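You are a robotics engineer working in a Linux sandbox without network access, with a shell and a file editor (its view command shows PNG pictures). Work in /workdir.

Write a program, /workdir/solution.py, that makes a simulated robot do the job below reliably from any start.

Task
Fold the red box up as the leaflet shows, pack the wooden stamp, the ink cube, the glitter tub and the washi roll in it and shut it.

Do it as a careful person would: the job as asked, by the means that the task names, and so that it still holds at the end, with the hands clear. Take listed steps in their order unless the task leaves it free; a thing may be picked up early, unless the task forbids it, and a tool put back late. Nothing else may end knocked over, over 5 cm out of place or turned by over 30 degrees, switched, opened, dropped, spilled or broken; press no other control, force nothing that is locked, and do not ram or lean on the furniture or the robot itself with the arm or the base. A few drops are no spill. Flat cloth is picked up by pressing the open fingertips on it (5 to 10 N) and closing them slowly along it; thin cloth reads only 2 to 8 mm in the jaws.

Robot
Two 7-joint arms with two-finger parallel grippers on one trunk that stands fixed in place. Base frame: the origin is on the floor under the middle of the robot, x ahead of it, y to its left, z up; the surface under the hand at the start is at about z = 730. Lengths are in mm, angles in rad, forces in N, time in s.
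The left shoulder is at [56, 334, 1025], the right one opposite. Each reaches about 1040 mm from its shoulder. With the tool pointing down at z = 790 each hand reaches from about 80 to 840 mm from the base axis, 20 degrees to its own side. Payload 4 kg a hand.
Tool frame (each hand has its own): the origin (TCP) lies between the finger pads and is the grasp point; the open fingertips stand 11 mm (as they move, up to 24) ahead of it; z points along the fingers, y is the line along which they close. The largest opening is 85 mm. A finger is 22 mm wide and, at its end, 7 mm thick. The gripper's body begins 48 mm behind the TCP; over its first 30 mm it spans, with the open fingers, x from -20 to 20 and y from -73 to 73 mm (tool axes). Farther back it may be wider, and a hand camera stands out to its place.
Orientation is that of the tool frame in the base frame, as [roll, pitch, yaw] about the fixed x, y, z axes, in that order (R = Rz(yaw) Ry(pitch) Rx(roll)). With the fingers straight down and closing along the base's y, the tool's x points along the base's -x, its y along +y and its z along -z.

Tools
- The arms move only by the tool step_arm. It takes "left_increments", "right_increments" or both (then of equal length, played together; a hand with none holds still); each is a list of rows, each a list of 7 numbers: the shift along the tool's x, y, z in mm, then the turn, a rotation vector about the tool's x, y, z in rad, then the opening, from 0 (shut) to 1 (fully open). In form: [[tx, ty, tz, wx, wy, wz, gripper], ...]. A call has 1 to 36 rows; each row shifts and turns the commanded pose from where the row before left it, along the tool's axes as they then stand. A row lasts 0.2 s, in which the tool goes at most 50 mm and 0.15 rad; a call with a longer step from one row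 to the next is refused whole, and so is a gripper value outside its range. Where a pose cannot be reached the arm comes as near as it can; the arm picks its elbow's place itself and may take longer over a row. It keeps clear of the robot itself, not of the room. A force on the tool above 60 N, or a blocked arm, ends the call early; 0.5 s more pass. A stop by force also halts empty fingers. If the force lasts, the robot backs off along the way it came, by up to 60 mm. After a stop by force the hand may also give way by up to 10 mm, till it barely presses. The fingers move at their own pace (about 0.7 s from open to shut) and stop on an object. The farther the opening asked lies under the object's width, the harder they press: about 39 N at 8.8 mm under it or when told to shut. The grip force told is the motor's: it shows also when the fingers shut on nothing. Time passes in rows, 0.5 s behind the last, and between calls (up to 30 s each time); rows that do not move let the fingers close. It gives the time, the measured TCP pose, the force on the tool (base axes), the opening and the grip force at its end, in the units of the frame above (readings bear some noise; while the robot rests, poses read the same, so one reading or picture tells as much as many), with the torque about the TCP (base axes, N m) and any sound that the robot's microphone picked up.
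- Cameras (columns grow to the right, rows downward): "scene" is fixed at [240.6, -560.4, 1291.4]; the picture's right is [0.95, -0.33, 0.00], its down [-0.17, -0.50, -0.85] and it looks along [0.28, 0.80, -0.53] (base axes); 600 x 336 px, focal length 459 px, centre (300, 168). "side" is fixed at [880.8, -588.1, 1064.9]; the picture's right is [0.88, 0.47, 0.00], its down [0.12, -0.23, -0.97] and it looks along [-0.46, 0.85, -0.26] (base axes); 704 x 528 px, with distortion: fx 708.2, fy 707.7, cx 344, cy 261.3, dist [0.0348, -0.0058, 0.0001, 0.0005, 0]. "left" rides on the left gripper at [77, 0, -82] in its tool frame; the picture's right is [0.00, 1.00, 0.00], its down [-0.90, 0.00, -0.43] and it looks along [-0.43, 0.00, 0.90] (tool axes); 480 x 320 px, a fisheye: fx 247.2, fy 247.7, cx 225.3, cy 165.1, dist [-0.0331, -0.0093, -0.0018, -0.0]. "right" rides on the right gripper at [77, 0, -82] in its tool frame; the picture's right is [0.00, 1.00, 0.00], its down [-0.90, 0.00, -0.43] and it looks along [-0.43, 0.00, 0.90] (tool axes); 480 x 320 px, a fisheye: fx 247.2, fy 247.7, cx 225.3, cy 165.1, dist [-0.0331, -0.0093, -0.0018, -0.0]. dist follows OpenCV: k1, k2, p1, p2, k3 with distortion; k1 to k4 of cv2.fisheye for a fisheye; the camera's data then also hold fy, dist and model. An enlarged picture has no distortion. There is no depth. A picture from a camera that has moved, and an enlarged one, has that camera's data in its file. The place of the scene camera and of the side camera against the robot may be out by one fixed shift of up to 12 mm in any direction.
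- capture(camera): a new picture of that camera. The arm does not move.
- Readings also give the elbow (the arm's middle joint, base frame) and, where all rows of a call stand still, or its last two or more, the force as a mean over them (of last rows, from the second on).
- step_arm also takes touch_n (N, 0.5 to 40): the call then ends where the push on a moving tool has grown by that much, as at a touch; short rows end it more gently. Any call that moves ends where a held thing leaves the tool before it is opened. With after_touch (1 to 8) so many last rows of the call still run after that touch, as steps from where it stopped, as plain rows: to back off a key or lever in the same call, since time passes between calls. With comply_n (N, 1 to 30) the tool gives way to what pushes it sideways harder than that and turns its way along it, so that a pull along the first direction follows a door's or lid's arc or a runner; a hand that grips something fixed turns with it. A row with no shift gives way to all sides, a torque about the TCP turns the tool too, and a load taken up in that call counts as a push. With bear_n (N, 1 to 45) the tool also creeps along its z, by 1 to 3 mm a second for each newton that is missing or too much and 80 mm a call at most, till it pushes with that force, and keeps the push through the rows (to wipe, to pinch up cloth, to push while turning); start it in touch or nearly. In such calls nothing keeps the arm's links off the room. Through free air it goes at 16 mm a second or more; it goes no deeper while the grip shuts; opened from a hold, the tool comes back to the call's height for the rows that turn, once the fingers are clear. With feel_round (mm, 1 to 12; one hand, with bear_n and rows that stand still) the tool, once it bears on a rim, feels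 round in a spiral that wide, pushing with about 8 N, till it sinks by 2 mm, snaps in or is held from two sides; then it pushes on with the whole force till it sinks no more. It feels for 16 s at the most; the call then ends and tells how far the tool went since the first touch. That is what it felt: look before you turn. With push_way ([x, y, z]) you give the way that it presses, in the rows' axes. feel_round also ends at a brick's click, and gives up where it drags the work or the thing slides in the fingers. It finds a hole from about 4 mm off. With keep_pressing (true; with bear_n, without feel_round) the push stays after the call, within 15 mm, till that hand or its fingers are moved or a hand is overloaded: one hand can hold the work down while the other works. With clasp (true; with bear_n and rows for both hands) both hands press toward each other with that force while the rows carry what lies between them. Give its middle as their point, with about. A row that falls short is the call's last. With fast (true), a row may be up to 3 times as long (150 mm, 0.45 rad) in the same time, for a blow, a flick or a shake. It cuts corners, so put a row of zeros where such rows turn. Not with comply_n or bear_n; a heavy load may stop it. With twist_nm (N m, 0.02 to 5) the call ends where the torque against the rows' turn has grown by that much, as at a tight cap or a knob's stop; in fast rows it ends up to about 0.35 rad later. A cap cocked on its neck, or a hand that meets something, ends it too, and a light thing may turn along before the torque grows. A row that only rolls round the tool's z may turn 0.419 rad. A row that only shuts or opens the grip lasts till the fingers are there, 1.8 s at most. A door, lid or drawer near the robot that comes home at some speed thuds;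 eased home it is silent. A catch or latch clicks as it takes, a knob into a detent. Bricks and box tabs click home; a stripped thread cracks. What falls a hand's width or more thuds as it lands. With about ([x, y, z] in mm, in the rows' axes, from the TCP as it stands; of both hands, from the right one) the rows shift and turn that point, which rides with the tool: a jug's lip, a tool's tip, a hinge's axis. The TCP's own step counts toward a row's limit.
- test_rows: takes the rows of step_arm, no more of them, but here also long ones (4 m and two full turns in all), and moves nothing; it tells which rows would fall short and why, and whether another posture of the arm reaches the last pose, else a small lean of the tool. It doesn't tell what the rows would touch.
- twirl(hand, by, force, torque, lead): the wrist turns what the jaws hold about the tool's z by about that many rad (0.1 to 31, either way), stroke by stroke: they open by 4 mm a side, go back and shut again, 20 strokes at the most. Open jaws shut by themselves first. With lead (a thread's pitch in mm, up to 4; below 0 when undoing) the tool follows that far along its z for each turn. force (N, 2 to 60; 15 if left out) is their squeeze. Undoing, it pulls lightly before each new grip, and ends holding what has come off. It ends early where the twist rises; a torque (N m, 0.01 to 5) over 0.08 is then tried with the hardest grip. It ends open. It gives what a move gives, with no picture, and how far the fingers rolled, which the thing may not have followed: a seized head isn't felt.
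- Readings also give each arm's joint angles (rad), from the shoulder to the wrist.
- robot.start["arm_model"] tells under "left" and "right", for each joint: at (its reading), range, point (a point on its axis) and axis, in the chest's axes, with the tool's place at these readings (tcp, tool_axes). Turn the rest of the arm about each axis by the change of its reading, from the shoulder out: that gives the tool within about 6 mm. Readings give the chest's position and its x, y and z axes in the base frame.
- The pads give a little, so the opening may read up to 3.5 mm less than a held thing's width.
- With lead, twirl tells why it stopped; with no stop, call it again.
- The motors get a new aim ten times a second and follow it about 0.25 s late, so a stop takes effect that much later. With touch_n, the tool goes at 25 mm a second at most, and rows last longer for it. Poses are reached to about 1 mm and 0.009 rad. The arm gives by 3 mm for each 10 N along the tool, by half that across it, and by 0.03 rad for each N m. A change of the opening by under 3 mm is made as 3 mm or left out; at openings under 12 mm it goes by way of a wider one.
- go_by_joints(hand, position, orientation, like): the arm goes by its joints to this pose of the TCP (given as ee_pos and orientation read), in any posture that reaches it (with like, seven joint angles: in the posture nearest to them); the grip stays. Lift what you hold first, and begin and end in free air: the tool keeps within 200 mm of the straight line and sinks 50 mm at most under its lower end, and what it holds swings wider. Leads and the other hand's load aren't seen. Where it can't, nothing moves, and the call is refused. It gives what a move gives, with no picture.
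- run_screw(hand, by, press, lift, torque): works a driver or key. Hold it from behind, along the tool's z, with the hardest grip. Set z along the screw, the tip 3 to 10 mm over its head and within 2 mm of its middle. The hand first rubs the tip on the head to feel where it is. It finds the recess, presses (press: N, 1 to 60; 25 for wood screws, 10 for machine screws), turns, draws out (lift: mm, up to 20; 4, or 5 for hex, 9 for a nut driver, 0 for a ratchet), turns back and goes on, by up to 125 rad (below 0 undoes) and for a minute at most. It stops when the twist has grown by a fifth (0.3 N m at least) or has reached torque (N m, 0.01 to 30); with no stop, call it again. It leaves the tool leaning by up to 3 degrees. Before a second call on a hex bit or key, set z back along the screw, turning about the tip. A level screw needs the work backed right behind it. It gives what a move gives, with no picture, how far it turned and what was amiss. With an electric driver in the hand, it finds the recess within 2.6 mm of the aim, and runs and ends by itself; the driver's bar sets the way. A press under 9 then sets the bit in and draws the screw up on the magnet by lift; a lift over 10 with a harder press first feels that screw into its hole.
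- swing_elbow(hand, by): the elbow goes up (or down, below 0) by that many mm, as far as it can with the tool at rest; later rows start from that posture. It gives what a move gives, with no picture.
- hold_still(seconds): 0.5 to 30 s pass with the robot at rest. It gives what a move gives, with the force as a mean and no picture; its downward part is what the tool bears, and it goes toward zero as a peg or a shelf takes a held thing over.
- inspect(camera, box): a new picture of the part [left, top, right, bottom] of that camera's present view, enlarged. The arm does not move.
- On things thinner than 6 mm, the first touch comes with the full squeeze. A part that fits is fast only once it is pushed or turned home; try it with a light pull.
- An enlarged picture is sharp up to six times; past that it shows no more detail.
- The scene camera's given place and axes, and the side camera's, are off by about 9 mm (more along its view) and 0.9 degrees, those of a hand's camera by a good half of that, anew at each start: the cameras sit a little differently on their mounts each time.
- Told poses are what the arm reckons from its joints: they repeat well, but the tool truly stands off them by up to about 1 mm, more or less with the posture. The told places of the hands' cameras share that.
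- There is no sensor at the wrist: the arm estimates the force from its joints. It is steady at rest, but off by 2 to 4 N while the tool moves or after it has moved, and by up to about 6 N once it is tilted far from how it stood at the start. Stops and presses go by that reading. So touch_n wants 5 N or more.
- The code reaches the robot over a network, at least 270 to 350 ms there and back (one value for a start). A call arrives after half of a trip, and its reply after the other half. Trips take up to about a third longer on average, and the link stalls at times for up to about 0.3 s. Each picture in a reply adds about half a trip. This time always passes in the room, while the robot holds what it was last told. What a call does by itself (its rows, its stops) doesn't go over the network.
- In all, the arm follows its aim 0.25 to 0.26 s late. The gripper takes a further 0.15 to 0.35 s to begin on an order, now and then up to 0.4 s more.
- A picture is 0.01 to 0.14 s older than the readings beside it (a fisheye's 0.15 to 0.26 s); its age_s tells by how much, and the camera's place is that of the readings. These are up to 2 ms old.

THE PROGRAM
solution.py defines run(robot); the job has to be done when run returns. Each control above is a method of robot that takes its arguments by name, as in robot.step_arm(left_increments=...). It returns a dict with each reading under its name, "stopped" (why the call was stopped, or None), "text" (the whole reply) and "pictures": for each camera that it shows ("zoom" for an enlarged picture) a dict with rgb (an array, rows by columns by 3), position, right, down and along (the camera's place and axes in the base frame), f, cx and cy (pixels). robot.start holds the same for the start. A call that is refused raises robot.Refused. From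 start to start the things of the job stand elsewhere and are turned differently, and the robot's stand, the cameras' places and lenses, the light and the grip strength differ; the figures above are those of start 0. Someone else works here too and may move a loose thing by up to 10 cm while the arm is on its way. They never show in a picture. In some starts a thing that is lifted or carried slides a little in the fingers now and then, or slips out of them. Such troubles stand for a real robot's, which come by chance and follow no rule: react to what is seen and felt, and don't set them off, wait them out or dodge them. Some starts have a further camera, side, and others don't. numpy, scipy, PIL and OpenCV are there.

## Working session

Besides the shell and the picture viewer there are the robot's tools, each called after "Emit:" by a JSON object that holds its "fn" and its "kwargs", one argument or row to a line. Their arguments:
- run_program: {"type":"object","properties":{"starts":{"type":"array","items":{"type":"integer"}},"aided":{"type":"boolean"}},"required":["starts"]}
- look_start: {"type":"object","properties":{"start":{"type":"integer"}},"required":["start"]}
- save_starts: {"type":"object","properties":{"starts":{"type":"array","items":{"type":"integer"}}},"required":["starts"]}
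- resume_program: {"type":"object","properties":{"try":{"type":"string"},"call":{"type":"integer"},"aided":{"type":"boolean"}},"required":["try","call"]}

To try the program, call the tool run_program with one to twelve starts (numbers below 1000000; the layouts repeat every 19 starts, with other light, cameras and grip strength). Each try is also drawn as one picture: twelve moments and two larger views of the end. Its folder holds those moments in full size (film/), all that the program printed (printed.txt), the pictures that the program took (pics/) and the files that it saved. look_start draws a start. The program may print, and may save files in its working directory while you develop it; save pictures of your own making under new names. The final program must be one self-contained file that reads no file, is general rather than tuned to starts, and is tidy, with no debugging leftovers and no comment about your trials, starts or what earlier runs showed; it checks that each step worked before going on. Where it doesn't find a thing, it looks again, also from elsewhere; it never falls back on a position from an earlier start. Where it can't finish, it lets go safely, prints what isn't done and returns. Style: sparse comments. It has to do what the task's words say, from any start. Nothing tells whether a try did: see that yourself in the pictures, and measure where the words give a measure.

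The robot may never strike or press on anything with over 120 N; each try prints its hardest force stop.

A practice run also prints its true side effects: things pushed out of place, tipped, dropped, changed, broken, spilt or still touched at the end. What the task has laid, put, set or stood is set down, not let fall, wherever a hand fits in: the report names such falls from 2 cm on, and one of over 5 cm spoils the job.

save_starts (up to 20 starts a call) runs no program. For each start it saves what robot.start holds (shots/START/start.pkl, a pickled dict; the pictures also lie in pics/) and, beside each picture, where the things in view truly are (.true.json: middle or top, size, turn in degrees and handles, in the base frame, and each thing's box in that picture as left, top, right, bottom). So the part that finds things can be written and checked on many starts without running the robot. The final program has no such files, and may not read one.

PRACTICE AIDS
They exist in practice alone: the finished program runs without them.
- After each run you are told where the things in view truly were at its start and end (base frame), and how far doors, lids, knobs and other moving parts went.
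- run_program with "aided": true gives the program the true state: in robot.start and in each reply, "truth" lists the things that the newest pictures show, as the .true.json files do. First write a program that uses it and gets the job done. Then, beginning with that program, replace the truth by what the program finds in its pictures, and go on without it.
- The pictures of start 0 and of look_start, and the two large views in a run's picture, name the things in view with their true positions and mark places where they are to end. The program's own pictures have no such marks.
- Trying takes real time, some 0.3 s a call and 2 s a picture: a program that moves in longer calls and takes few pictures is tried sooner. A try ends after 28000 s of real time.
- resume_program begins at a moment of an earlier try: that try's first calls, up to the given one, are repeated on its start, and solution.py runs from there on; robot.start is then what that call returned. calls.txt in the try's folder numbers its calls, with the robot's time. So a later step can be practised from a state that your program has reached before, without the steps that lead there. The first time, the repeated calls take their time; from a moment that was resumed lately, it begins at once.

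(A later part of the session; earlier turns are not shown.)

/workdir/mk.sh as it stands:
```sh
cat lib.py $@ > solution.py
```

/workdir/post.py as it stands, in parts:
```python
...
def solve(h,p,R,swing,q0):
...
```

```bash
cd /workdir && cat > lib.py <<'EOF'
import numpy as np, json, cv2
from scipy.spatial.transform import Rotation as Rot
np.set_printoptions(precision=1,suppress=True,linewidth=200)
A=np.array
rad=np.radians
def sin(a): return np.sin(rad(a))
def cos(a): return np.cos(rad(a))
def unit(v):
    v=A(v,float);return v/np.linalg.norm(v)
def aim(z,x):
    z=unit(z);y=unit(np.cross(z,x));return Rot.from_matrix(np.c_[np.cross(y,z),y,z])
def reach(w): return 23.8-57.15+np.sqrt(57.15**2-(w/2-6.3)**2)
class Rig:
    """poses are (fingertip middle, rotation, opening mm)"""
    def __init__(s,robot):
        s.robot=robot;s.r=robot.start;s.cmd={}
        for h in ('left','right'):
            w=min(85,s.r[h+'_grip_width']);p,R=s.tcp(h)
            s.cmd[h]=(p+R.apply([0,0,reach(w)]),R,w)
    def tcp(s,h): return A(s.r[h+'_ee_pos']),Rot.from_euler('xyz',s.r[h+'_orientation'])
    def pose(s,h):
        p,R=s.tcp(h);w=s.cmd[h][2];return p+R.apply([0,0,reach(w)]),R,w
    def at(s,h): return s.pose(h)[0]
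    def give(s,h): return s.at(h)-s.cmd[h][0]
    def force(s,h): return A(s.r[h+'_contact_force'])
    def width(s,h): return s.r[h+'_grip_width']
    def sync(s,h): s.cmd[h]=s.pose(h)
    def rows(s,h,pts,step,turn):
        out=[];p,R,w=s.cmd[h];p=p-R.apply([0,0,reach(w)])
        for q,Q,k in pts:
            q=A(q,float)-Q.apply([0,0,reach(k)]);rv=(R.inv()*Q).as_rotvec()
            n=int(max(np.linalg.norm(q-p)/step,np.linalg.norm(rv)/turn))+1
            for i in range(n):
                out.append([*map(float,(R*Rot.from_rotvec(rv*i/n)).inv().apply((q-p)/n)),*map(float,rv/n),float(w+(k-w)*(i+1)/n)/85])
            p,R,w=q,Q,k
        return out
    def move(s,paths,step=40,turn=.13,**kw):
        rows={h:s.rows(h,v,step,turn) for h,v in paths.items()};n=max(map(len,rows.values()))
        for h,v in paths.items():
            rows[h]+=[[0.]*6+rows[h][-1][6:]]*(n-len(rows[h]));s.cmd[h]=(A(v[-1][0],float),*v[-1][1:])
        for i in range(0,n,36):
            s.r=s.robot.step_arm(**{h+'_increments':v[i:i+36] for h,v in rows.items()},**kw)
            ex=[l for l in s.r['text'].split('\n') if not l.startswith(('clock','left_','right_','chest','left joints','right joints'))]
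            if ex and any(ex): print('  !',' | '.join(ex)[:300])
            if s.r['stopped'] or 'out of reach' in s.r['text']:
                for h in paths: s.sync(h)
                return s.r['stopped'] or 'short'
    def go(s,h,p,R=None,w=None,**kw):
        c=s.cmd[h];return s.move({h:[(p,c[1] if R is None else R,c[2] if w is None else w)]},**kw)
    def by(s,h,d,**kw): return s.go(h,s.cmd[h][0]+A(d,float),**kw)
    def grip(s,h,w):
        p,R,k=s.cmd[h];return s.go(h,p+R.apply([0,0,reach(w)-reach(k)]),w=w)
    def joints(s,h,p,R,like):
        w=s.cmd[h][2]
        s.r=s.robot.go_by_joints(hand=h,position=[*map(float,p-R.apply([0,0,reach(w)]))],orientation=[*map(float,R.as_euler('xyz'))],like=like)
        if s.r['stopped']: print('  !',s.r['stopped'])
        s.cmd[h]=(A(p,float),R,w)
    def say(s,tag,B,hs=('left','right')):
        print(tag,'t=%.0f'%s.r['clock'],*[f"{h[0]}: p={B.inv(s.at(h))} e={B.vec(s.give(h))} F={B.vec(s.force(h))} w={s.width(h)}" for h in hs])
    def q(s): print('   q',*[(np.round(s.r[h+'_joint angles'],2).tolist(),np.round(s.r[h+'_elbow']).astype(int).tolist()) for h in ('left','right')])
    def look(s,cam,box=None):
        r=s.robot.inspect(camera=cam,box=box) if box else s.robot.capture(camera=cam)
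        s.last={t['name']:t for t in r.get('truth',[])}
        return r['pictures']['zoom' if box else cam]
    def angles(s,*cams):
        T={}
        for c in cams or ('scene',): s.look(c);T.update(s.last)
        b=T.get('red box',{})
        print('   box',b.get('centre'),b.get('yaw'),b.get('tilt'),{n[8:]:t['now'] for n,t in T.items() if abs(t.get('now',0))>.3})
        return T
class Box:
    def __init__(s,x,y,yaw,m=1):
        s.o=A([x,y,730.]);s.yaw=yaw;s.m=m;s.M=Rot.from_euler('z',yaw,degrees=True).as_matrix()@np.diag([m,1,1])
    def p(s,*v): return s.o+s.d(*v)
    def d(s,*v): return s.M@A(v,float).ravel()
    def vec(s,v): return s.M.T@v
    def inv(s,p): return s.vec(p-s.o)
    def aim(s,z,x): return aim(s.d(z),s.d(x))
def truebox(T):
    b=T['red box'];P=[(0,0)];W=[b['centre'][:2]]
    M={'lid flap':(0,272.4),'inner wall':(0,-150.2),'lid':(0,186.3),'wall top':(0,-123),'front wall':(0,-95.4),'back wall':(0,95.6)}
    for n,v in M.items():
        t=T.get('red box '+n)
        if t and t['centre'][2]<732.5: P.append(v);W.append(t['centre'][:2])
    if len(P)<3: return Box(*b['centre'][:2],b['yaw'])
    P=A(P)@[1,1j];W=A(W)@[1,1j]
    r=np.sum((W-W.mean())*np.conj(P-P.mean()));r/=abs(r);o=W.mean()-r*P.mean()
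    return Box(o.real,o.imag,np.degrees(np.angle(r)))
def gettrue(g):
    T=g.angles()
    if 'red box' not in T: T.update(g.angles('left','right'))
    return truebox(T)
def low(R):
    m=R.as_matrix();return 11*abs(m[2,0])+7.5*abs(m[2,1])
class Arm:
    def __init__(s,start,h):
        m=start['arm_model'][h];C=A(start['chest axes']).T;o=A(start['chest position'])
        s.at=A(m['at']);s.lim=A(m['range']);s.pt=A(m['point'])@C.T+o;s.ax=A(m['axis'])@C.T
        s.ax/=np.linalg.norm(s.ax,axis=1)[:,None]
        s.tcp=C@m['tcp']+o;s.R=Rot.from_matrix(C@A(m['tool_axes']).T).as_matrix()
    def fk(s,q):
        R=np.eye(3);t=np.zeros(3);P=[];X=[]
        Q=Rot.from_rotvec(s.ax*(q-s.at)[:,None]).as_matrix()
        for i in range(7):
            P.append(R@s.pt[i]+t);X.append(R@s.ax[i])
            t=t+R@(s.pt[i]-Q[i]@s.pt[i]);R=R@Q[i]
        p=R@s.tcp+t;P=A(P);X=A(X)
        return p,R@s.R,P,np.r_[np.cross(X,p-P).T,X.T]
    def step(s,q,p,R,W=None,n=6):
        W=np.ones(7) if W is None else W
        for _ in range(n):
            p0,R0,P,J=s.fk(q);e=np.r_[(p-p0)/300,Rot.from_matrix(R@R0.T).as_rotvec()];J[:3]/=300
            q=q+W*(J.T@np.linalg.solve(J*W@J.T+1e-6*np.eye(6),e))
        return q
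    def follow(s,q,p,R,W=None):
        p0,R0,_,_=s.fk(q);rv=Rot.from_matrix(R0.T@R).as_rotvec()
        for t in np.linspace(0,1,21)[1:]:
            q=s.step(q,p0+(p-p0)*t,R0@Rot.from_rotvec(rv*t).as_matrix(),W,3)
        return q
UP=A([0,0,1.])
FAR=[0.03,0.67,-0.75,1.5,0.47,1.17,-0.85];NEAR=[0.06,0.49,-0.7,1.75,0.36,1.03,2.25]
EOF
cat > f1.py <<'EOF'
def hold(g,B,h,x,y,R,depth=14):
    z=2.6+low(R)
    g.move({h:[(B.p(x,y,z+6),R,0)]});g.go(h,B.p(x,y,z-depth),step=7)
def side_angle(g,B,w,s):
    x,_,z=B.inv(g.at(w));u=s*x-11-81.5;z-=1.3
    return np.degrees(np.arctan2(z,u)+np.arcsin(1.3/np.hypot(u,z))),np.hypot(u,z)
def fold_side(g,B,s,tos):
    w,h=('right','left') if s>0 else ('left','right')
    RW=B.aim([0,0,-1],[s,0,0]);RH=B.aim([s*sin(12),0,-cos(12)],[-s,0,0])
    g.move({w:[(B.p(s*148,0,70),RW,0),(B.p(s*148,0,6),RW,0)],h:[(B.p(-s*38,0,75),RH,0)]})
    hold(g,B,h,-s*38,0,RH);g.say('hold',B)
    g.move({w:[(B.p(s*148,0,-1),RW,0),(B.p(s*131,0,-1),RW,0)]},step=5);g.say('pre',B)
    for _ in range(3):
        e=s*B.vec(g.give(w))[0]
        if e>8: break
        g.by(w,B.d(-s*(9.5-e)*1.4,0,0),step=4);g.say('pre',B)
    d=B.inv(g.at(w))[0]-s*140.5;B=Box(*B.p(d,0,0)[:2],B.yaw,B.m)
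    def at(a,r=38): return B.p(s*(81.5+11+r*cos(a)),0,r*sin(a)-1*cos(a)),RW,0
    a0=0
    for to in tos:
        g.move({w:[at(a) for a in np.linspace(a0,to,int((to-a0)/7)+1)]});g.say(str(to),B);print('  angle',side_angle(g,B,w,s));g.angles()
        if to>80:
            a0=to-45;g.move({w:[at(a) for a in np.linspace(to,a0,6)]});g.angles()
        else: a0=to
    g.move({w:[(g.cmd[w][0]+B.d(s*5,0,30),RW,0)],h:[(g.cmd[h][0]+UP*25,RH,0),(g.cmd[h][0]+UP*90,RH,0)]},step=20);g.say('up',B)
EOF
cat > e.py <<'EOF'
def run(robot):
    g=Rig(robot)
    B=truebox({t['name']:t for t in robot.start['truth']})
    g.joints('left',A([500,110,920.]),aim([0,0,-1],[1,0,0]),FAR)
    g.joints('right',A([400,-110,920.]),aim([0,0,-1],[-1,0,0]),NEAR);g.q()
    fold_side(g,B,1,[40,90,110,125]);g.q()
    B=gettrue(g)
    fold_side(g,B,-1,[120]);g.q()
    B=gettrue(g)
EOF
sh mk.sh f1.py e.py
```

```text
(no output)
```

Emit:
{"fn": "run_program", "kwargs": {
  "starts": [2],
  "aided": true
}}

```text
start 2: the program ran to its end; ended at 66 s after 36 calls; force stops 0; side effects: none; picture: runs/014_start2/film.png
truly, at the start (base frame, mm): red box middle [473.0, 32.0, 732.0], turned 177.0 degrees; wooden stamp middle [677.0, -115.0, 740.0], turned 57.0 degrees; red box inside top [473.0, 30.0, 733.0], turned 177.0 degrees; ink cube middle [658.0, 8.0, 739.0], turned -166.0 degrees; glitter tub middle [653.0, 254.0, 741.0], turned 74.0 degrees; washi roll middle [725.0, 47.0, 740.0], turned 58.0 degrees; red box left lid wing middle [558.0, -162.0, 731.0], turned to 0.0 degrees (shut 90.0, open 0.0); red box lid middle [463.0, -154.0, 731.0], turned to 0.1 degrees (shut 90.0, open 0.0); red box lid flap middle [459.0, -240.0, 731.0], turned to -0.0 degrees (shut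 90.0, open 0.0); red box back wall middle [468.0, -64.0, 732.0], turned to -0.1 degrees (shut 90.0, open 0.0); red box left back ear middle [573.0, -69.0, 732.0], turned to -0.0 degrees (shut 90.0, open 0.0); red box right lid wing middle [368.0, -153.0, 731.0], turned to 0.0 degrees (shut 90.0, open 0.0); red box inner wall middle [480.0, 182.0, 732.0], turned to 0.0 degrees (shut 90.0, open 0.0); red box wall top middle [479.0, 155.0, 732.0], turned to 0.0 degrees (shut 90.0, open 0.0); red box front wall middle [477.0, 127.0, 732.0], turned to -0.0 degrees (shut 90.0, open 0.0); red box right back ear middle [363.0, -58.0, 732.0], turned to -0.0 degrees (shut 90.0, open 0.0)
truly, at the end (base frame, mm): red box middle [480.0, 31.0, 732.0], turned 177.0 degrees; wooden stamp middle [677.0, -115.0, 740.0], turned 57.0 degrees; red box inside top [480.0, 29.0, 733.0], turned 177.0 degrees; ink cube middle [640.0, 0.0, 747.0], turned 22.0 degrees; glitter tub middle [653.0, 254.0, 741.0], turned 74.0 degrees; washi roll middle [725.0, 47.0, 740.0], turned 58.0 degrees; red box left side middle [585.0, 26.0, 732.0], turned to 0.0 degrees (shut 90.0, open 0.0); red box right side middle [388.0, 36.0, 753.0], turned to 64.2 degrees (shut 90.0, open 0.0); red box left back ear middle [580.0, -70.0, 732.0], turned to 0.8 degrees (shut 90.0, open 0.0); red box left front ear middle [590.0, 123.0, 732.0], turned to 1.2 degrees (shut 90.0, open 0.0); red box right back ear middle [383.0, -59.0, 753.0], turned to 0.0 degrees (shut 90.0, open 0.0); red box right front ear middle [393.0, 133.0, 753.0], turned to 0.0 degrees (shut 90.0, open 0.0); red box back wall middle [475.0, -64.0, 732.0], turned to -0.0 degrees (shut 90.0, open 0.0); red box front wall middle [485.0, 127.0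, 732.0], turned to 0.0 degrees (shut 90.0, open 0.0); red box wall top middle [486.0, 154.0, 732.0], turned to 0.0 degrees (shut 90.0, open 0.0); red box inner wall middle [488.0, 181.0, 732.0], turned to -0.0 degrees (shut 90.0, open 0.0)
truly, parts that move: red box left lid wing turns from 90 (shut) to 0 (open) degrees: 0 at the start, 0 to 0 on the way, 0 at the end; red box lid turns from 90 (shut) to 0 (open) degrees: 0.1 at the start, 0.1 to 0.1 on the way, 0.1 at the end; red box lid flap turns from 90 (shut) to 0 (open) degrees: -0 at the start, -0 to -0 on the way, -0 at the end; red box back wall turns from 90 (shut) to 0 (open) degrees: -0.1 at the start, -0.1 to 0.1 on the way, -0 at the end; red box left back ear turns from 90 (shut) to 0 (open) degrees: -0 at the start, -0 to 0.8 on the way, 0.8 at the end; red box right lid wing turns from 90 (shut) to 0 (open) degrees: 0 at the start, 0 to 0 on the way, 0 at the end; red box inner wall turns from 90 (shut) to 0 (open) degrees: 0 at the start, 0 to 0 on the way, -0 at the end; red box wall top turns from 90 (shut) to 0 (open) degrees: 0 at the start, 0 to 0 on the way, 0 at the end
=[-8.1  2.1 14.7] F=[-3.6 -0.6 22.1] w=0.0 r: p=[72.9 -0.1 47.1] e=[-6.6 -0.1 11. ] F=[-3.6  3.1 18.9] w=0.0
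  angle (np.float64(114.64863790457301), np.float64(49.75903833705684))
   box [482.0, 29.0, 731.0] 177.0 0 {'right side': 107.9}
   box [482.0, 29.0, 731.0] 177.0 0 {'right side': 56.8}
125 t=38 l: p=[-41.2   2.2   5.6] e=[-8.   2.2 14.8] F=[-3.2 -0.5 22.2] w=0.0 r: p=[62.  -0.2 42.3] e=[-8.7 -0.2 10.6] F=[-8.1  1.8 17.8] w=0.0
  angle (np.float64(128.14872460504182), np.float64(51.07342977078279))
   box [482.0, 29.0, 731.0] 177.0 0 {'right side': 122.6}
   box [482.0, 29.0, 731.0] 177.0 0 {'right side': 75.9}
up t=43 l: p=[-33.3   0.4  81. ] e=[-0.   0.4  0.2] F=[-0.3  0.7  0. ] w=0.0 r: p=[103.4   0.   67.5] e=[-0.7  0.   0.3] F=[-1.9 -1.  -1.3] w=0.0
   q ([0.21, 1.01, -0.71, 1.17, 0.48, 1.32, -0.82], [407, 262, 1253]) ([0.5, 0.76, -0.58, 1.67, 0.52, 0.87, 1.79], [316, -198, 1331])
   box [479.0, 30.0, 732.0] 177.0 0 {'right side': 64.2}
hold t=49 l: p=[-151.3    1.4   20.4] e=[-3.3  1.4 14.4] F=[ 3.4 -4.8 21.6] w=0.0 r: p=[36.9 -0.6  5. ] e=[-1.1 -0.6 14.2] F=[ 2.4  6.3 26.9] w=0.0
pre t=51 l: p=[-135.1    1.7    4.6] e=[-4.1  1.7  5.6] F=[-5.7  2.6  7.8] w=0.0 r: p=[36.8 -0.7  5. ] e=[-1.2 -0.7 14.2] F=[ 1.9  6.  26.4] w=0.0
pre t=53 l: p=[-127.9    0.7    4.4] e=[-4.4  0.7  5.4] F=[-6.1  0.5  8.1] w=0.0 r: p=[36.9 -0.8  5. ] e=[-1.1 -0.8 14.2] F=[ 2.1  6.1 26.6] w=0.0
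pre t=54 l: p=[-121.3    0.3    4.6] e=[-4.9  0.3  5.6] F=[-5.7  0.9  6.3] w=0.0 r: p=[36.9 -0.8  5. ] e=[-1.1 -0.8 14.2] F=[ 1.9  5.9 26.4] w=0.0
pre t=55 l: p=[-114.4   -0.     4.6] e=[-4.5 -0.   5.6] F=[-6.1  0.8  6.4] w=0.0 r: p=[36.9 -0.9  5. ] e=[-1.1 -0.9 14.2] F=[ 2.   5.9 26.6] w=0.0
120 t=60 l: p=[-72.6   0.3  33.4] e=[0.9 0.3 0. ] F=[-1.7  0.9  1.6] w=0.0 r: p=[10.6 -1.   5. ] e=[-1.3 -1.  14.2] F=[ 1.9  5.2 26.9] w=0.0
  angle (np.float64(123.76892712961826), np.float64(37.82616081670365))
   box [480.0, 31.0, 731.0] 177.0 0 {'right side': 64.2, 'left back ear': 0.8, 'left front ear': 1.2}
   box [480.0, 31.0, 731.0] 177.0 0 {'right side': 64.2, 'left back ear': 0.8, 'left front ear': 1.2}
up t=66 l: p=[-106.7   -0.1   66.2] e=[ 0.6 -0.1 -0.2] F=[ 0.1  0.4 -0.7] w=0.0 r: p=[11.4 -0.1 80.5] e=[-0.5 -0.1 -0.3] F=[-0.7 -2.7 -1.2] w=0.0
   q ([0.23, 0.97, -0.65, 1.25, 0.59, 1.11, -0.88], [397, 256, 1266]) ([0.58, 0.72, -0.45, 1.67, 0.66, 0.79, 1.71], [292, -185, 1344])
   box [480.0, 31.0, 732.0] 177.0 0 {'right side': 64.2, 'left back ear': 0.8, 'left front ear': 1.2}
```

```bash
cd /workdir && head -24 runs/014_start2/printed.txt
```

```text
   q ([0.01, 0.66, -0.76, 1.51, 0.48, 1.17, -0.86], [314, 334, 1360]) ([0.06, 0.46, -0.73, 1.8, 0.36, 1.02, 2.22], [243, -326, 1404])
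hold t=19 l: p=[-38.1  -0.1   6.2] e=[-0.1 -0.1 15.3] F=[ 7.7 -4.  27.4] w=0.0 r: p=[148.8   0.5   6.4] e=[0.8 0.5 0.4] F=[-1.3 -0.9  0.2] w=0.0
pre t=21 l: p=[-40.5   1.2   6.2] e=[-2.5  1.2 15.3] F=[ 3.  -2.6 25.5] w=0.0 r: p=[137.3  -0.9   0.7] e=[ 6.3 -0.9  1.7] F=[10.5 -1.   4.9] w=0.0
pre t=22 l: p=[-42.4   1.3   6. ] e=[-4.4  1.3 15.1] F=[ 1.2 -1.9 24.1] w=0.0 r: p=[135.8  -1.1   0.5] e=[ 9.2 -1.1  1.5] F=[13.4  1.2  7.7] w=0.0
40 t=24 l: p=[-41.    2.2   5.6] e=[-7.8  2.2 14.8] F=[-3.7  0.1 21.2] w=0.0 r: p=[130.6   0.3  22. ] e=[ 9.   0.3 -1.7] F=[12.2 -0.5 -0.7] w=0.0
  angle (np.float64(30.153556385756353), np.float64(43.37195375249083))
   box [482.0, 29.0, 731.0] 177.0 0 {'right side': 26.0}
90 t=27 l: p=[-41.3   2.1   5.6] e=[-8.   2.1 14.7] F=[-3.9  0.  21.5] w=0.0 r: p=[92.3  0.1 49. ] e=[-0.2  0.1 11. ] F=[ 5.8  4.8 22. ] w=0.0
  angle (np.float64(91.80946590309452), np.float64(47.749362030944404))
   box [482.0, 29.0, 731.0] 177.0 0 {'right side': 84.4}
   box [482.0, 29.0, 731.0] 177.0 0 {'right side': 35.6}
110 t=33 l: p=[-41.4   2.1   5.6] e=[-8.1  2.1 14.7] F=[-3.6 -0.6 22.1] w=0.0 r: p=[72.9 -0.1 47.1] e=[-6.6 -0.1 11. ] F=[-3.6  3.1 18.9] w=0.0
  angle (np.float64(114.64863790457301), np.float64(49.75903833705684))
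   box [482.0, 29.0, 731.0] 177.0 0 {'right side': 107.9}
   box [482.0, 29.0, 731.0] 177.0 0 {'right side': 56.8}
125 t=38 l: p=[-41.2   2.2   5.6] e=[-8.   2.2 14.8] F=[-3.2 -0.5 22.2] w=0.0 r: p=[62.  -0.2 42.3] e=[-8.7 -0.2 10.6] F=[-8.1  1.8 17.8] w=0.0
  angle (np.float64(128.14872460504182), np.float64(51.07342977078279))
   box [482.0, 29.0, 731.0] 177.0 0 {'right side': 122.6}
   box [482.0, 29.0, 731.0] 177.0 0 {'right side': 75.9}
up t=43 l: p=[-33.3   0.4  81. ] e=[-0.   0.4  0.2] F=[-0.3  0.7  0. ] w=0.0 r: p=[103.4   0.   67.5] e=[-0.7  0.   0.3] F=[-1.9 -1.  -1.3] w=0.0
   q ([0.21, 1.01, -0.71, 1.17, 0.48, 1.32, -0.82], [407, 262, 1253]) ([0.5, 0.76, -0.58, 1.67, 0.52, 0.87, 1.79], [316, -198, 1331])
   box [479.0, 30.0, 732.0] 177.0 0 {'right side': 64.2}
hold t=49 l: p=[-151.3    1.4   20.4] e=[-3.3  1.4 14.4] F=[ 3.4 -4.8 21.6] w=0.0 r: p=[36.9 -0.6  5. ] e=[-1.1 -0.6 14.2] F=[ 2.4  6.3 26.9] w=0.0
pre t=51 l: p=[-135.1    1.7    4.6] e=[-4.1  1.7  5.6] F=[-5.7  2.6  7.8] w=0.0 r: p=[36.8 -0.7  5. ] e=[-1.2 -0.7 14.2] F=[ 1.9  6.  26.4] w=0.0
```

View /workdir/runs/014_start2/film.png

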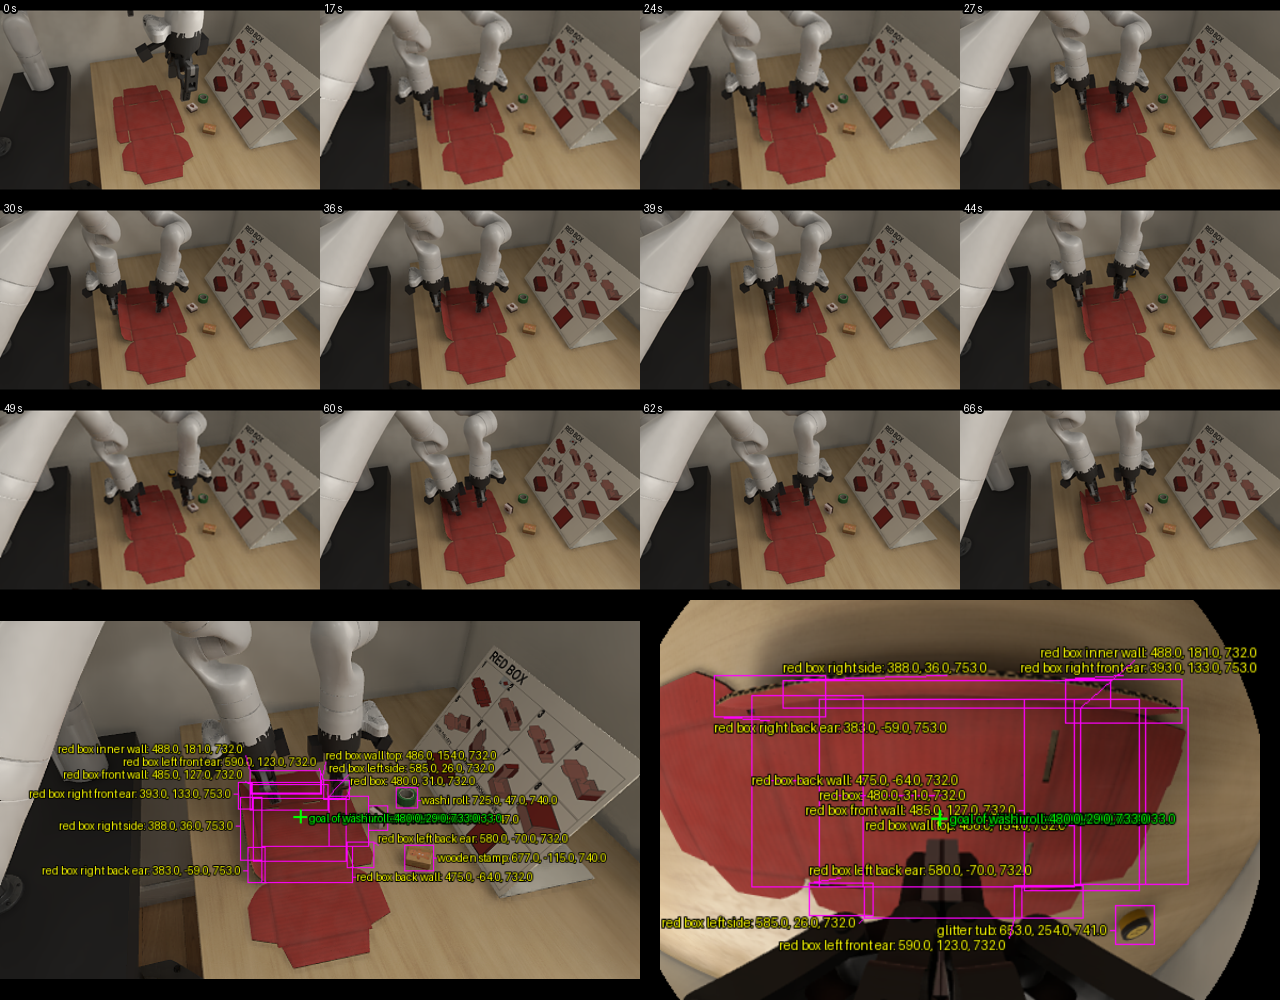

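```bash
cd /workdir && cat > e.py <<'EOF'
def run(robot):
    g=Rig(robot);B=Box(480,31,177.3);s=1;w,h='right','left'
    RW=B.aim([0,0,-1],[s,0,0]);RH=B.aim([s*sin(15),0,-cos(15)],[-s,0,0])
    g.move({w:[(B.p(130,0,70),RW,0),(B.p(130,0,30),RW,0)],h:[(B.p(-55,0,75),RH,0)]})
    hold(g,B,h,-55,0,RH)
    def at(a,r=33): return B.p(s*(81.5+11+r*cos(a)),0,1.3+r*sin(a)),RW,0
    def ang():
        g.look('scene');return g.last['red box right side']['now']
    for to,t in ((100,0),(100,0),(100,10),(100,30),(120,0),(120,20),(140,0),(140,10),(155,0),(170,0),(170,10)):
        g.move({w:[at(a) for a in np.linspace(70,to,int((to-70)/12)+1)]});a=ang();F=B.vec(g.force(w))
        if t: g.r=robot.hold_still(seconds=t)
        a2=ang() if t else a;F2=B.vec(g.force(w))
        g.move({w:[at(a) for a in np.linspace(to,70,int((to-70)/12)+1)]+[(B.p(130,0,30),RW,0)]});b=ang()
        g.r=robot.hold_still(seconds=5);print(to,t,a,a2,F,F2,'->',b,ang())
EOF
sh mk.sh f1.py e.py
```

```text
(no output)
```

Emit:
{"fn": "resume_program", "kwargs": {
  "try": "014_start2",
  "call": 36,
  "aided": true
}}

```text
start 2: the program ran to its end; ended at 282 s after 79 calls; force stops 0; side effects: kitbox is still touched; picture: runs/015_start2/film.png
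truly, at the start (base frame, mm): red box middle [473.0, 32.0, 732.0], turned 177.0 degrees; wooden stamp middle [677.0, -115.0, 740.0], turned 57.0 degrees; red box inside top [473.0, 30.0, 733.0], turned 177.0 degrees; ink cube middle [658.0, 8.0, 739.0], turned -166.0 degrees; glitter tub middle [653.0, 254.0, 741.0], turned 74.0 degrees; washi roll middle [725.0, 47.0, 740.0], turned 58.0 degrees; red box left lid wing middle [558.0, -162.0, 731.0], turned to 0.0 degrees (shut 90.0, open 0.0); red box lid middle [463.0, -154.0, 731.0], turned to 0.1 degrees (shut 90.0, open 0.0); red box lid flap middle [459.0, -240.0, 731.0], turned to -0.0 degrees (shut 90.0, open 0.0); red box back wall middle [468.0, -64.0, 732.0], turned to -0.1 degrees (shut 90.0, open 0.0); red box left back ear middle [573.0, -69.0, 732.0], turned to -0.0 degrees (shut 90.0, open 0.0); red box right lid wing middle [368.0, -153.0, 731.0], turned to 0.0 degrees (shut 90.0, open 0.0); red box inner wall middle [480.0, 182.0, 732.0], turned to 0.0 degrees (shut 90.0, open 0.0); red box wall top middle [479.0, 155.0, 732.0], turned to 0.0 degrees (shut 90.0, open 0.0); red box front wall middle [477.0, 127.0, 732.0], turned to -0.0 degrees (shut 90.0, open 0.0); red box right back ear middle [363.0, -58.0, 732.0], turned to -0.0 degrees (shut 90.0, open 0.0)
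truly, at the end (base frame, mm): red box middle [484.0, 28.0, 731.0], turned 177.0 degrees; wooden stamp middle [677.0, -115.0, 740.0], turned 57.0 degrees; red box inside top [484.0, 27.0, 733.0], turned 177.0 degrees; ink cube middle [640.0, 0.0, 747.0], turned 22.0 degrees; glitter tub middle [653.0, 254.0, 741.0], turned 74.0 degrees; washi roll middle [725.0, 47.0, 740.0], turned 58.0 degrees; red box left side middle [589.0, 24.0, 731.0], turned to 0.0 degrees (shut 90.0, open 0.0); red box right side middle [404.0, 32.0, 756.0], turned to 95.3 degrees (shut 90.0, open 0.0); red box right front ear middle [389.0, 122.0, 757.0], turned to -42.1 degrees (shut 90.0, open 0.0); red box right back ear middle [382.0, -56.0, 757.0], turned to -42.2 degrees (shut 90.0, open 0.0); red box left front ear middle [593.0, 121.0, 732.0], turned to 1.2 degrees (shut 90.0, open 0.0); red box left back ear middle [585.0, -72.0, 732.0], turned to 0.8 degrees (shut 90.0, open 0.0); red box front wall middle [488.0, 124.0, 732.0], turned to -0.0 degrees (shut 90.0, open 0.0); red box back wall middle [479.0, -67.0, 731.0], turned to 0.0 degrees (shut 90.0, open 0.0); red box wall top middle [489.0, 151.0, 732.0], turned to -0.0 degrees (shut 90.0, open 0.0); red box inner wall middle [490.0, 178.0, 732.0], turned to -0.0 degrees (shut 90.0, open 0.0)
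truly, parts that move: red box left lid wing turns from 90 (shut) to 0 (open) degrees: 0 at the start, 0 to 0 on the way, 0 at the end; red box lid turns from 90 (shut) to 0 (open) degrees: 0.1 at the start, 0.1 to 0.1 on the way, 0.1 at the end; red box lid flap turns from 90 (shut) to 0 (open) degrees: -0 at the start, -0 to -0 on the way, -0 at the end; red box back wall turns from 90 (shut) to 0 (open) degrees: -0.1 at the start, -0.1 to 0.1 on the way, 0 at the end; red box left back ear turns from 90 (shut) to 0 (open) degrees: -0 at the start, -0 to 0.8 on the way, 0.8 at the end; red box right lid wing turns from 90 (shut) to 0 (open) degrees: 0 at the start, 0 to 0 on the way, 0 at the end; red box inner wall turns from 90 (shut) to 0 (open) degrees: 0 at the start, 0 to 0 on the way, -0 at the end; red box wall top turns from 90 (shut) to 0 (open) degrees: 0 at the start, 0 to 0 on the way, -0 at the end
100 0 100.4 100.4 [ 2.5 -0.9 -0.9] [ 2.5 -0.9 -0.9] -> 64.2 64.2
100 0 99.3 99.3 [ 1.6 -1.1 -0.9] [ 1.6 -1.1 -0.9] -> 64.2 64.2
100 10 100.0 99.4 [ 2.2 -0.5  0.6] [1.6 0.4 0.2] -> 64.2 64.2
100 30 98.9 97.6 [ 2.1 -1.2  0.4] [ 1.5 -0.6 -0.5] -> 64.2 64.2
120 0 117.2 117.2 [ 3.3 -2.   2.2] [ 3.3 -2.   2.2] -> 65.3 65.3
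120 20 116.7 116.6 [ 0.8 -0.6  3.1] [ 1.2 -1.6  2.5] -> 66.5 66.5
140 0 135.1 135.1 [ 3.2 -2.6  4.3] [ 3.2 -2.6  4.3] -> 73.0 73.0
140 10 135.3 135.4 [ 4.  -1.4  5. ] [ 3.7 -1.4  4.7] -> 80.4 80.4
155 0 142.8 142.8 [ 8.2  2.4 14.8] [ 8.2  2.4 14.8] -> 82.9 82.9
170 0 149.4 149.4 [11.3  4.8 24.7] [11.3  4.8 24.7] -> 87.1 87.1
170 10 158.6 159.4 [ 5.   2.1 16. ] [ 4.   1.8 14.4] -> 95.3 95.3
```

```bash
cd /workdir && cat > f1.py <<'EOF'
def lean(B,toward,deg,cam):
    return B.aim(-sin(deg)*A(toward)-cos(deg)*UP,cam)
def hold(g,B,h,x,y,R,push=(0,0,0),depth=19):
    z=2.6+low(R)
    g.move({h:[(B.p(x,y,z+6),R,0)]});g.go(h,B.p(x,y,z-depth)-B.d(push)*3,step=7)
    return g.at(h)
def unhold(g,h):
    p=g.at(h);_,R,w=g.cmd[h]
    g.move({h:[(p+UP*4,R,w),(p+UP*15,R,w)]},step=10);g.by(h,UP*60)
def drag(g,B,C):
    RL=g.cmd['left'][1];RR=g.cmd['right'][1];S={'left':(0,-50),'right':(0,180)}
    g.move({h:[(B.p(*v,60),g.cmd[h][1],0),(B.p(*v,8),g.cmd[h][1],0)] for h,v in S.items()})
    g.move({h:[(B.p(*v,-2),g.cmd[h][1],0)] for h,v in S.items()},step=5)
    Bs=[Box(*(B.o+(C.o-B.o)*t)[:2],B.yaw+(C.yaw-B.yaw)*t) for t in np.linspace(0,1,8)[1:]]
    g.move({h:[(b.p(*v,-2),g.cmd[h][1],0) for b in Bs] for h,v in S.items()});g.say('drag',C)
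    g.move({h:[(C.p(*v,8),g.cmd[h][1],0),(C.p(*v,90),g.cmd[h][1],0)] for h,v in S.items()})
def pry(g,w,edge,out,R,half,length,to,pre=7):
    """friction lift; returns the hinge point as felt"""
    c=out*half+UP*low(R)
    g.move({w:[(edge+c+out*7+UP*60,R,0),(edge+c+out*7+UP*5,R,0)]})
    g.move({w:[(edge+c+out*7-UP,R,0),(edge+c-out*(pre+2)-UP,R,0)]},step=5)
    for _ in range(3):
        e=g.give(w)@out;print('   pre',round(e,1),g.force(w),round((g.at(w)-edge-c)@out,1))
        if e>pre-.7: break
        g.by(w,-out*max(2,(pre-e)*1.4),step=4)
    hinge=edge+out*((g.at(w)-edge-c)@out-length);r=length-pre-1
    g.move({w:[(hinge+c+out*r*cos(a)+UP*(r*sin(a)+np.interp(a,[0,15,90],[-1,1,2])),R,0) for a in np.linspace(0,to,int(to/7)+1)]});print('   pried',g.force(w))
    return hinge
def side_angle(g,B,w,s):
    x,_,z=B.inv(g.at(w));u=s*x-11-81.5;z-=1.3
    return np.degrees(np.arctan2(z,u)+np.arcsin(1.3/np.hypot(u,z))),np.hypot(u,z)
def fold_side(g,B,s,to=140):
    w,h=('right','left') if s>0 else ('left','right');out=B.d(s,0,0)
    R=B.aim(-UP,[s,0,0]);RH=lean(B,[-s,0,0],12,[-s,0,0])
    g.move({w:[(B.p(s*148,0,90),R,0)],h:[(B.p(-s*38,0,90),RH,0)]})
    h0=hold(g,B,h,-s*38,0,RH,[-s,0,0]);g.say('hold',B)
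    hinge=pry(g,w,B.p(s*129.5,0,0),out,R,11,48,85);g.say('pry',B);g.angles()
    c=hinge+out*11
    g.move({w:[(c+out*r*cos(a)+UP*r*sin(a),R,0) for a,r in ((70,42),(55,43),(40,46),(30,58))]});g.angles()
    def at(a): return c+(out*48*cos(a)+UP*(48*sin(a)-10) if a<90 else out*38*cos(a)+UP*(1.3+38*sin(a))),R,0
    g.move({w:[(c+out*56+UP*10,R,0)]+[at(a) for a in np.linspace(25,to,12)]});g.say('over',B);g.angles()
    g.r=g.robot.hold_still(seconds=10)
    g.move({w:[at(a) for a in np.linspace(to,55,7)]+[(c+out*35+UP*90,R,0)]});unhold(g,h)
def fold_ears(g,B,e,to=140):
    w,h=('right','left') if e>0 else ('left','right')
    R=lean(B,[0,e,0],8,[-1,0,0]);RH=lean(B,[0,-e,0],20,[-1,0,0])
    g.move({w:[(B.p(100,e*110,90),R,0)],h:[(B.p(0,-e*25,90),RH,0)]})
    hold(g,B,h,0,-e*25,RH,depth=14);g.say('hold',B)
    for s in (1,-1):
        def at(a,z=32):
            n=A([cos(a),sin(a)]);k=1.3+12*abs(n[0])+12*abs(n[1])
            return B.p(s*(86-38*sin(a)+k*n[0]),e*(68+38*cos(a)+k*n[1]),z),R,0
        g.move({w:[at(-15,90),at(-15)]});g.move({w:[at(a) for a in np.linspace(-15,to,14)]});g.say('ear',B);g.angles()
        g.r=g.robot.hold_still(seconds=3)
        g.move({w:[at(a) for a in np.linspace(to,45,8)]+[at(45,90)]})
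    unhold(g,h)
EOF
cat > e.py <<'EOF'
def run(robot):
    g=Rig(robot)
    B=truebox({t['name']:t for t in robot.start['truth']})
    g.joints('left',A([500,110,920.]),aim([0,0,-1],[1,0,0]),FAR)
    g.joints('right',A([400,-110,920.]),aim([0,0,-1],[-1,0,0]),NEAR)
    drag(g,B,Box(455,0,180));B=gettrue(g)
    fold_side(g,B,1);B=gettrue(g)
    fold_side(g,B,-1);B=gettrue(g)
    g.move({'left':[(B.p(0,-130,150),g.cmd['left'][1],0)],'right':[(B.p(0,130,150),g.cmd['right'][1],0)]})
    g.move({'right':[(B.p(0,130,150),B.aim(-UP,[0,-1,0]),0),(B.p(0,130,150),B.aim(-UP,[-1,0,0]),0)]},turn=.4);g.q()
    fold_ears(g,B,1);B=gettrue(g)
    fold_ears(g,B,-1);B=gettrue(g);g.q()
EOF
sh mk.sh f1.py e.py
```

```text
(no output)
```

Emit:
{"fn": "run_program", "kwargs": {
  "starts": [2],
  "aided": true
}}

```text
start 2: the program ran to its end; ended at 169 s after 73 calls; force stops 0; side effects: none; picture: runs/016_start2/film.png
truly, at the start (base frame, mm): red box middle [473.0, 32.0, 732.0], turned 177.0 degrees; wooden stamp middle [677.0, -115.0, 740.0], turned 57.0 degrees; red box inside top [473.0, 30.0, 733.0], turned 177.0 degrees; ink cube middle [658.0, 8.0, 739.0], turned -166.0 degrees; glitter tub middle [653.0, 254.0, 741.0], turned 74.0 degrees; washi roll middle [725.0, 47.0, 740.0], turned 58.0 degrees; red box left lid wing middle [558.0, -162.0, 731.0], turned to 0.0 degrees (shut 90.0, open 0.0); red box lid middle [463.0, -154.0, 731.0], turned to 0.1 degrees (shut 90.0, open 0.0); red box lid flap middle [459.0, -240.0, 731.0], turned to -0.0 degrees (shut 90.0, open 0.0); red box back wall middle [468.0, -64.0, 732.0], turned to -0.1 degrees (shut 90.0, open 0.0); red box left back ear middle [573.0, -69.0, 732.0], turned to -0.0 degrees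 (shut 90.0, open 0.0); red box right lid wing middle [368.0, -153.0, 731.0], turned to 0.0 degrees (shut 90.0, open 0.0); red box inner wall middle [480.0, 182.0, 732.0], turned to 0.0 degrees (shut 90.0, open 0.0); red box wall top middle [479.0, 155.0, 732.0], turned to 0.0 degrees (shut 90.0, open 0.0); red box front wall middle [477.0, 127.0, 732.0], turned to -0.0 degrees (shut 90.0, open 0.0); red box right back ear middle [363.0, -58.0, 732.0], turned to -0.0 degrees (shut 90.0, open 0.0)
truly, at the end (base frame, mm): red box middle [468.0, 9.0, 732.0], turned 180.0 degrees; wooden stamp middle [677.0, -115.0, 740.0], turned 57.0 degrees; red box inside top [468.0, 8.0, 733.0], turned 180.0 degrees; ink cube middle [658.0, 8.0, 739.0], turned -166.0 degrees; glitter tub middle [653.0, 254.0, 741.0], turned 74.0 degrees; washi roll middle [725.0, 47.0, 740.0], turned 58.0 degrees; red box left front ear middle [527.0, 84.0, 761.0], turned to 76.3 degrees (shut 90.0, open 0.0); red box right back ear middle [406.0, -64.0, 761.0], turned to 77.4 degrees (shut 90.0, open 0.0); red box left back ear middle [528.0, -67.0, 760.0], turned to 72.7 degrees (shut 90.0, open 0.0); red box back wall middle [467.0, -86.0, 732.0], turned to 0.2 degrees (shut 90.0, open 0.0); red box left side middle [554.0, 9.0, 755.0], turned to 78.0 degrees (shut 90.0, open 0.0); red box right side middle [381.0, 10.0, 755.0], turned to 76.9 degrees (shut 90.0, open 0.0); red box wall top middle [468.0, 133.0, 732.0], turned to 0.0 degrees (shut 90.0, open 0.0); red box front wall middle [468.0, 105.0, 732.0], turned to 0.0 degrees (shut 90.0, open 0.0); red box inner wall middle [469.0, 160.0, 732.0], turned to -0.0 degrees (shut 90.0, open 0.0); red box right front ear middle [409.0,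 85.0, 761.0], turned to 76.0 degrees (shut 90.0, open 0.0)
truly, parts that move: red box left lid wing turns from 90 (shut) to 0 (open) degrees: 0 at the start, 0 to 0.1 on the way, 0.1 at the end; red box lid turns from 90 (shut) to 0 (open) degrees: 0.1 at the start, -0.3 to 0.1 on the way, -0.3 at the end; red box lid flap turns from 90 (shut) to 0 (open) degrees: -0 at the start, -0 to -0 on the way, 0 at the end; red box back wall turns from 90 (shut) to 0 (open) degrees: -0.1 at the start, -0.1 to 0.2 on the way, 0.2 at the end; red box left back ear turns from 90 (shut) to 0 (open) degrees: -0 at the start, -6.5 to 127.2 on the way, 72.7 at the end; red box right lid wing turns from 90 (shut) to 0 (open) degrees: 0 at the start, 0 to 0 on the way, 0 at the end; red box inner wall turns from 90 (shut) to 0 (open) degrees: 0 at the start, 0 to 0 on the way, -0 at the end; red box wall top turns from 90 (shut) to 0 (open) degrees: 0 at the start, 0 to 0 on the way, 0 at the end
ide': 81.2, 'left back ear': -3.7, 'left front ear': -3.7, 'right back ear': -0.9, 'right front ear': -0.9}
   box [465.0, 6.0, 732.0] 179.0 0 {'right side': 81.2, 'left side': 81.7, 'right back ear': -0.9, 'right front ear': -0.9, 'left back ear': -0.8, 'left front ear': -0.8}
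   q ([-0.04, 0.61, -0.76, 1.69, 0.48, 1.03, -0.86], [299, 348, 1371]) ([1.18, 0.74, 1.2, 1.74, -0.74, 1.2, 0.21], [178, -65, 1330])
hold t=105 l: p=[ -1.1 -24.7   4.3] e=[-1.1  0.3 13.1] F=[ 6.8 -5.8 29.8] w=0.0 r: p=[ 99.5 110.   89.3] e=[-0.5  0.  -0.7] F=[-1.2 -2.6 -0.3] w=0.0
ear t=110 l: p=[ -2.1 -24.6   4.4] e=[-2.1  0.4 13.2] F=[ 6.1 -5.2 28.9] w=0.0 r: p=[47.3 51.4 31.5] e=[-0.4  0.8 -0.5] F=[-3.4 -0.2 -0.8] w=0.0
   box [467.0, 5.0, 731.0] 180.0 0 {'right back ear': 134.9, 'right side': 79.6, 'left side': 81.6, 'left front ear': -0.8, 'right front ear': -0.9, 'left back ear': -0.8}
ear t=123 l: p=[ -1.3 -28.2   4.3] e=[-1.3 -3.2 13.1] F=[  6.6 -10.3  29.9] w=0.0 r: p=[-47.1  50.3  31.6] e=[ 0.6 -0.3 -0.4] F=[-0.9 -0.4  0.4] w=0.0
   box [466.0, 10.0, 731.0] 179.0 0 {'left back ear': 126.9, 'front wall': 0.9, 'left side': 79.9, 'right side': 76.1, 'left front ear': -0.7, 'right front ear': -0.9, 'right back ear': 77.4}
   box [466.0, 9.0, 732.0] 179.0 0 {'left back ear': 72.7, 'front wall': 0.9, 'left side': 77.3, 'right side': 76.1, 'left front ear': -0.7, 'right front ear': -0.9, 'right back ear': 77.4}
hold t=139 l: p=[  99.9 -109.3   89.9] e=[-0.1  0.7 -0.1] F=[-0.8  0.8  0.2] w=0.0 r: p=[-0.7 25.5  3.5] e=[-0.7  0.5 12.4] F=[ 5.3  0.6 26.7] w=0.0
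ear t=144 l: p=[ 47.5 -50.1  31.3] e=[-0.1  0.5 -0.7] F=[ 0.2 -1.2  0.5] w=0.0 r: p=[-1.2 25.3  3.5] e=[-1.2  0.3 12.4] F=[ 4.9  0.2 26.7] w=0.0
   box [467.0, 10.0, 731.0] 179.0 0 {'right front ear': 132.8, 'right side': 80.1, 'right back ear': 77.4, 'left back ear': 72.7, 'left side': 77.3, 'left front ear': -0.7}
ear t=158 l: p=[-48.  -50.5  31.2] e=[-0.4  0.1 -0.8] F=[-0.4 -0.9  1.1] w=0.0 r: p=[-2.  24.9  3.3] e=[-2.  -0.1 12.2] F=[ 3.7 -0.3 26.3] w=0.0
   box [467.0, 10.0, 731.0] 180.0 0 {'left front ear': 132.0, 'left side': 80.3, 'left back ear': 72.7, 'right back ear': 77.4, 'right side': 76.9, 'right front ear': 76.0}
   box [468.0, 9.0, 732.0] 180.0 0 {'left front ear': 76.3, 'right back ear': 77.4, 'left back ear': 72.7, 'left side': 78.0, 'right side': 76.9, 'right front ear': 76.0}
   q ([-0.1, 0.83, -0.75, 1.56, 0.51, 0.91, -0.75], [365, 367, 1312]) ([1.03, 0.8, 0.91, 1.83, -1.19, 1.05, 0.46], [225, -72, 1313])
```

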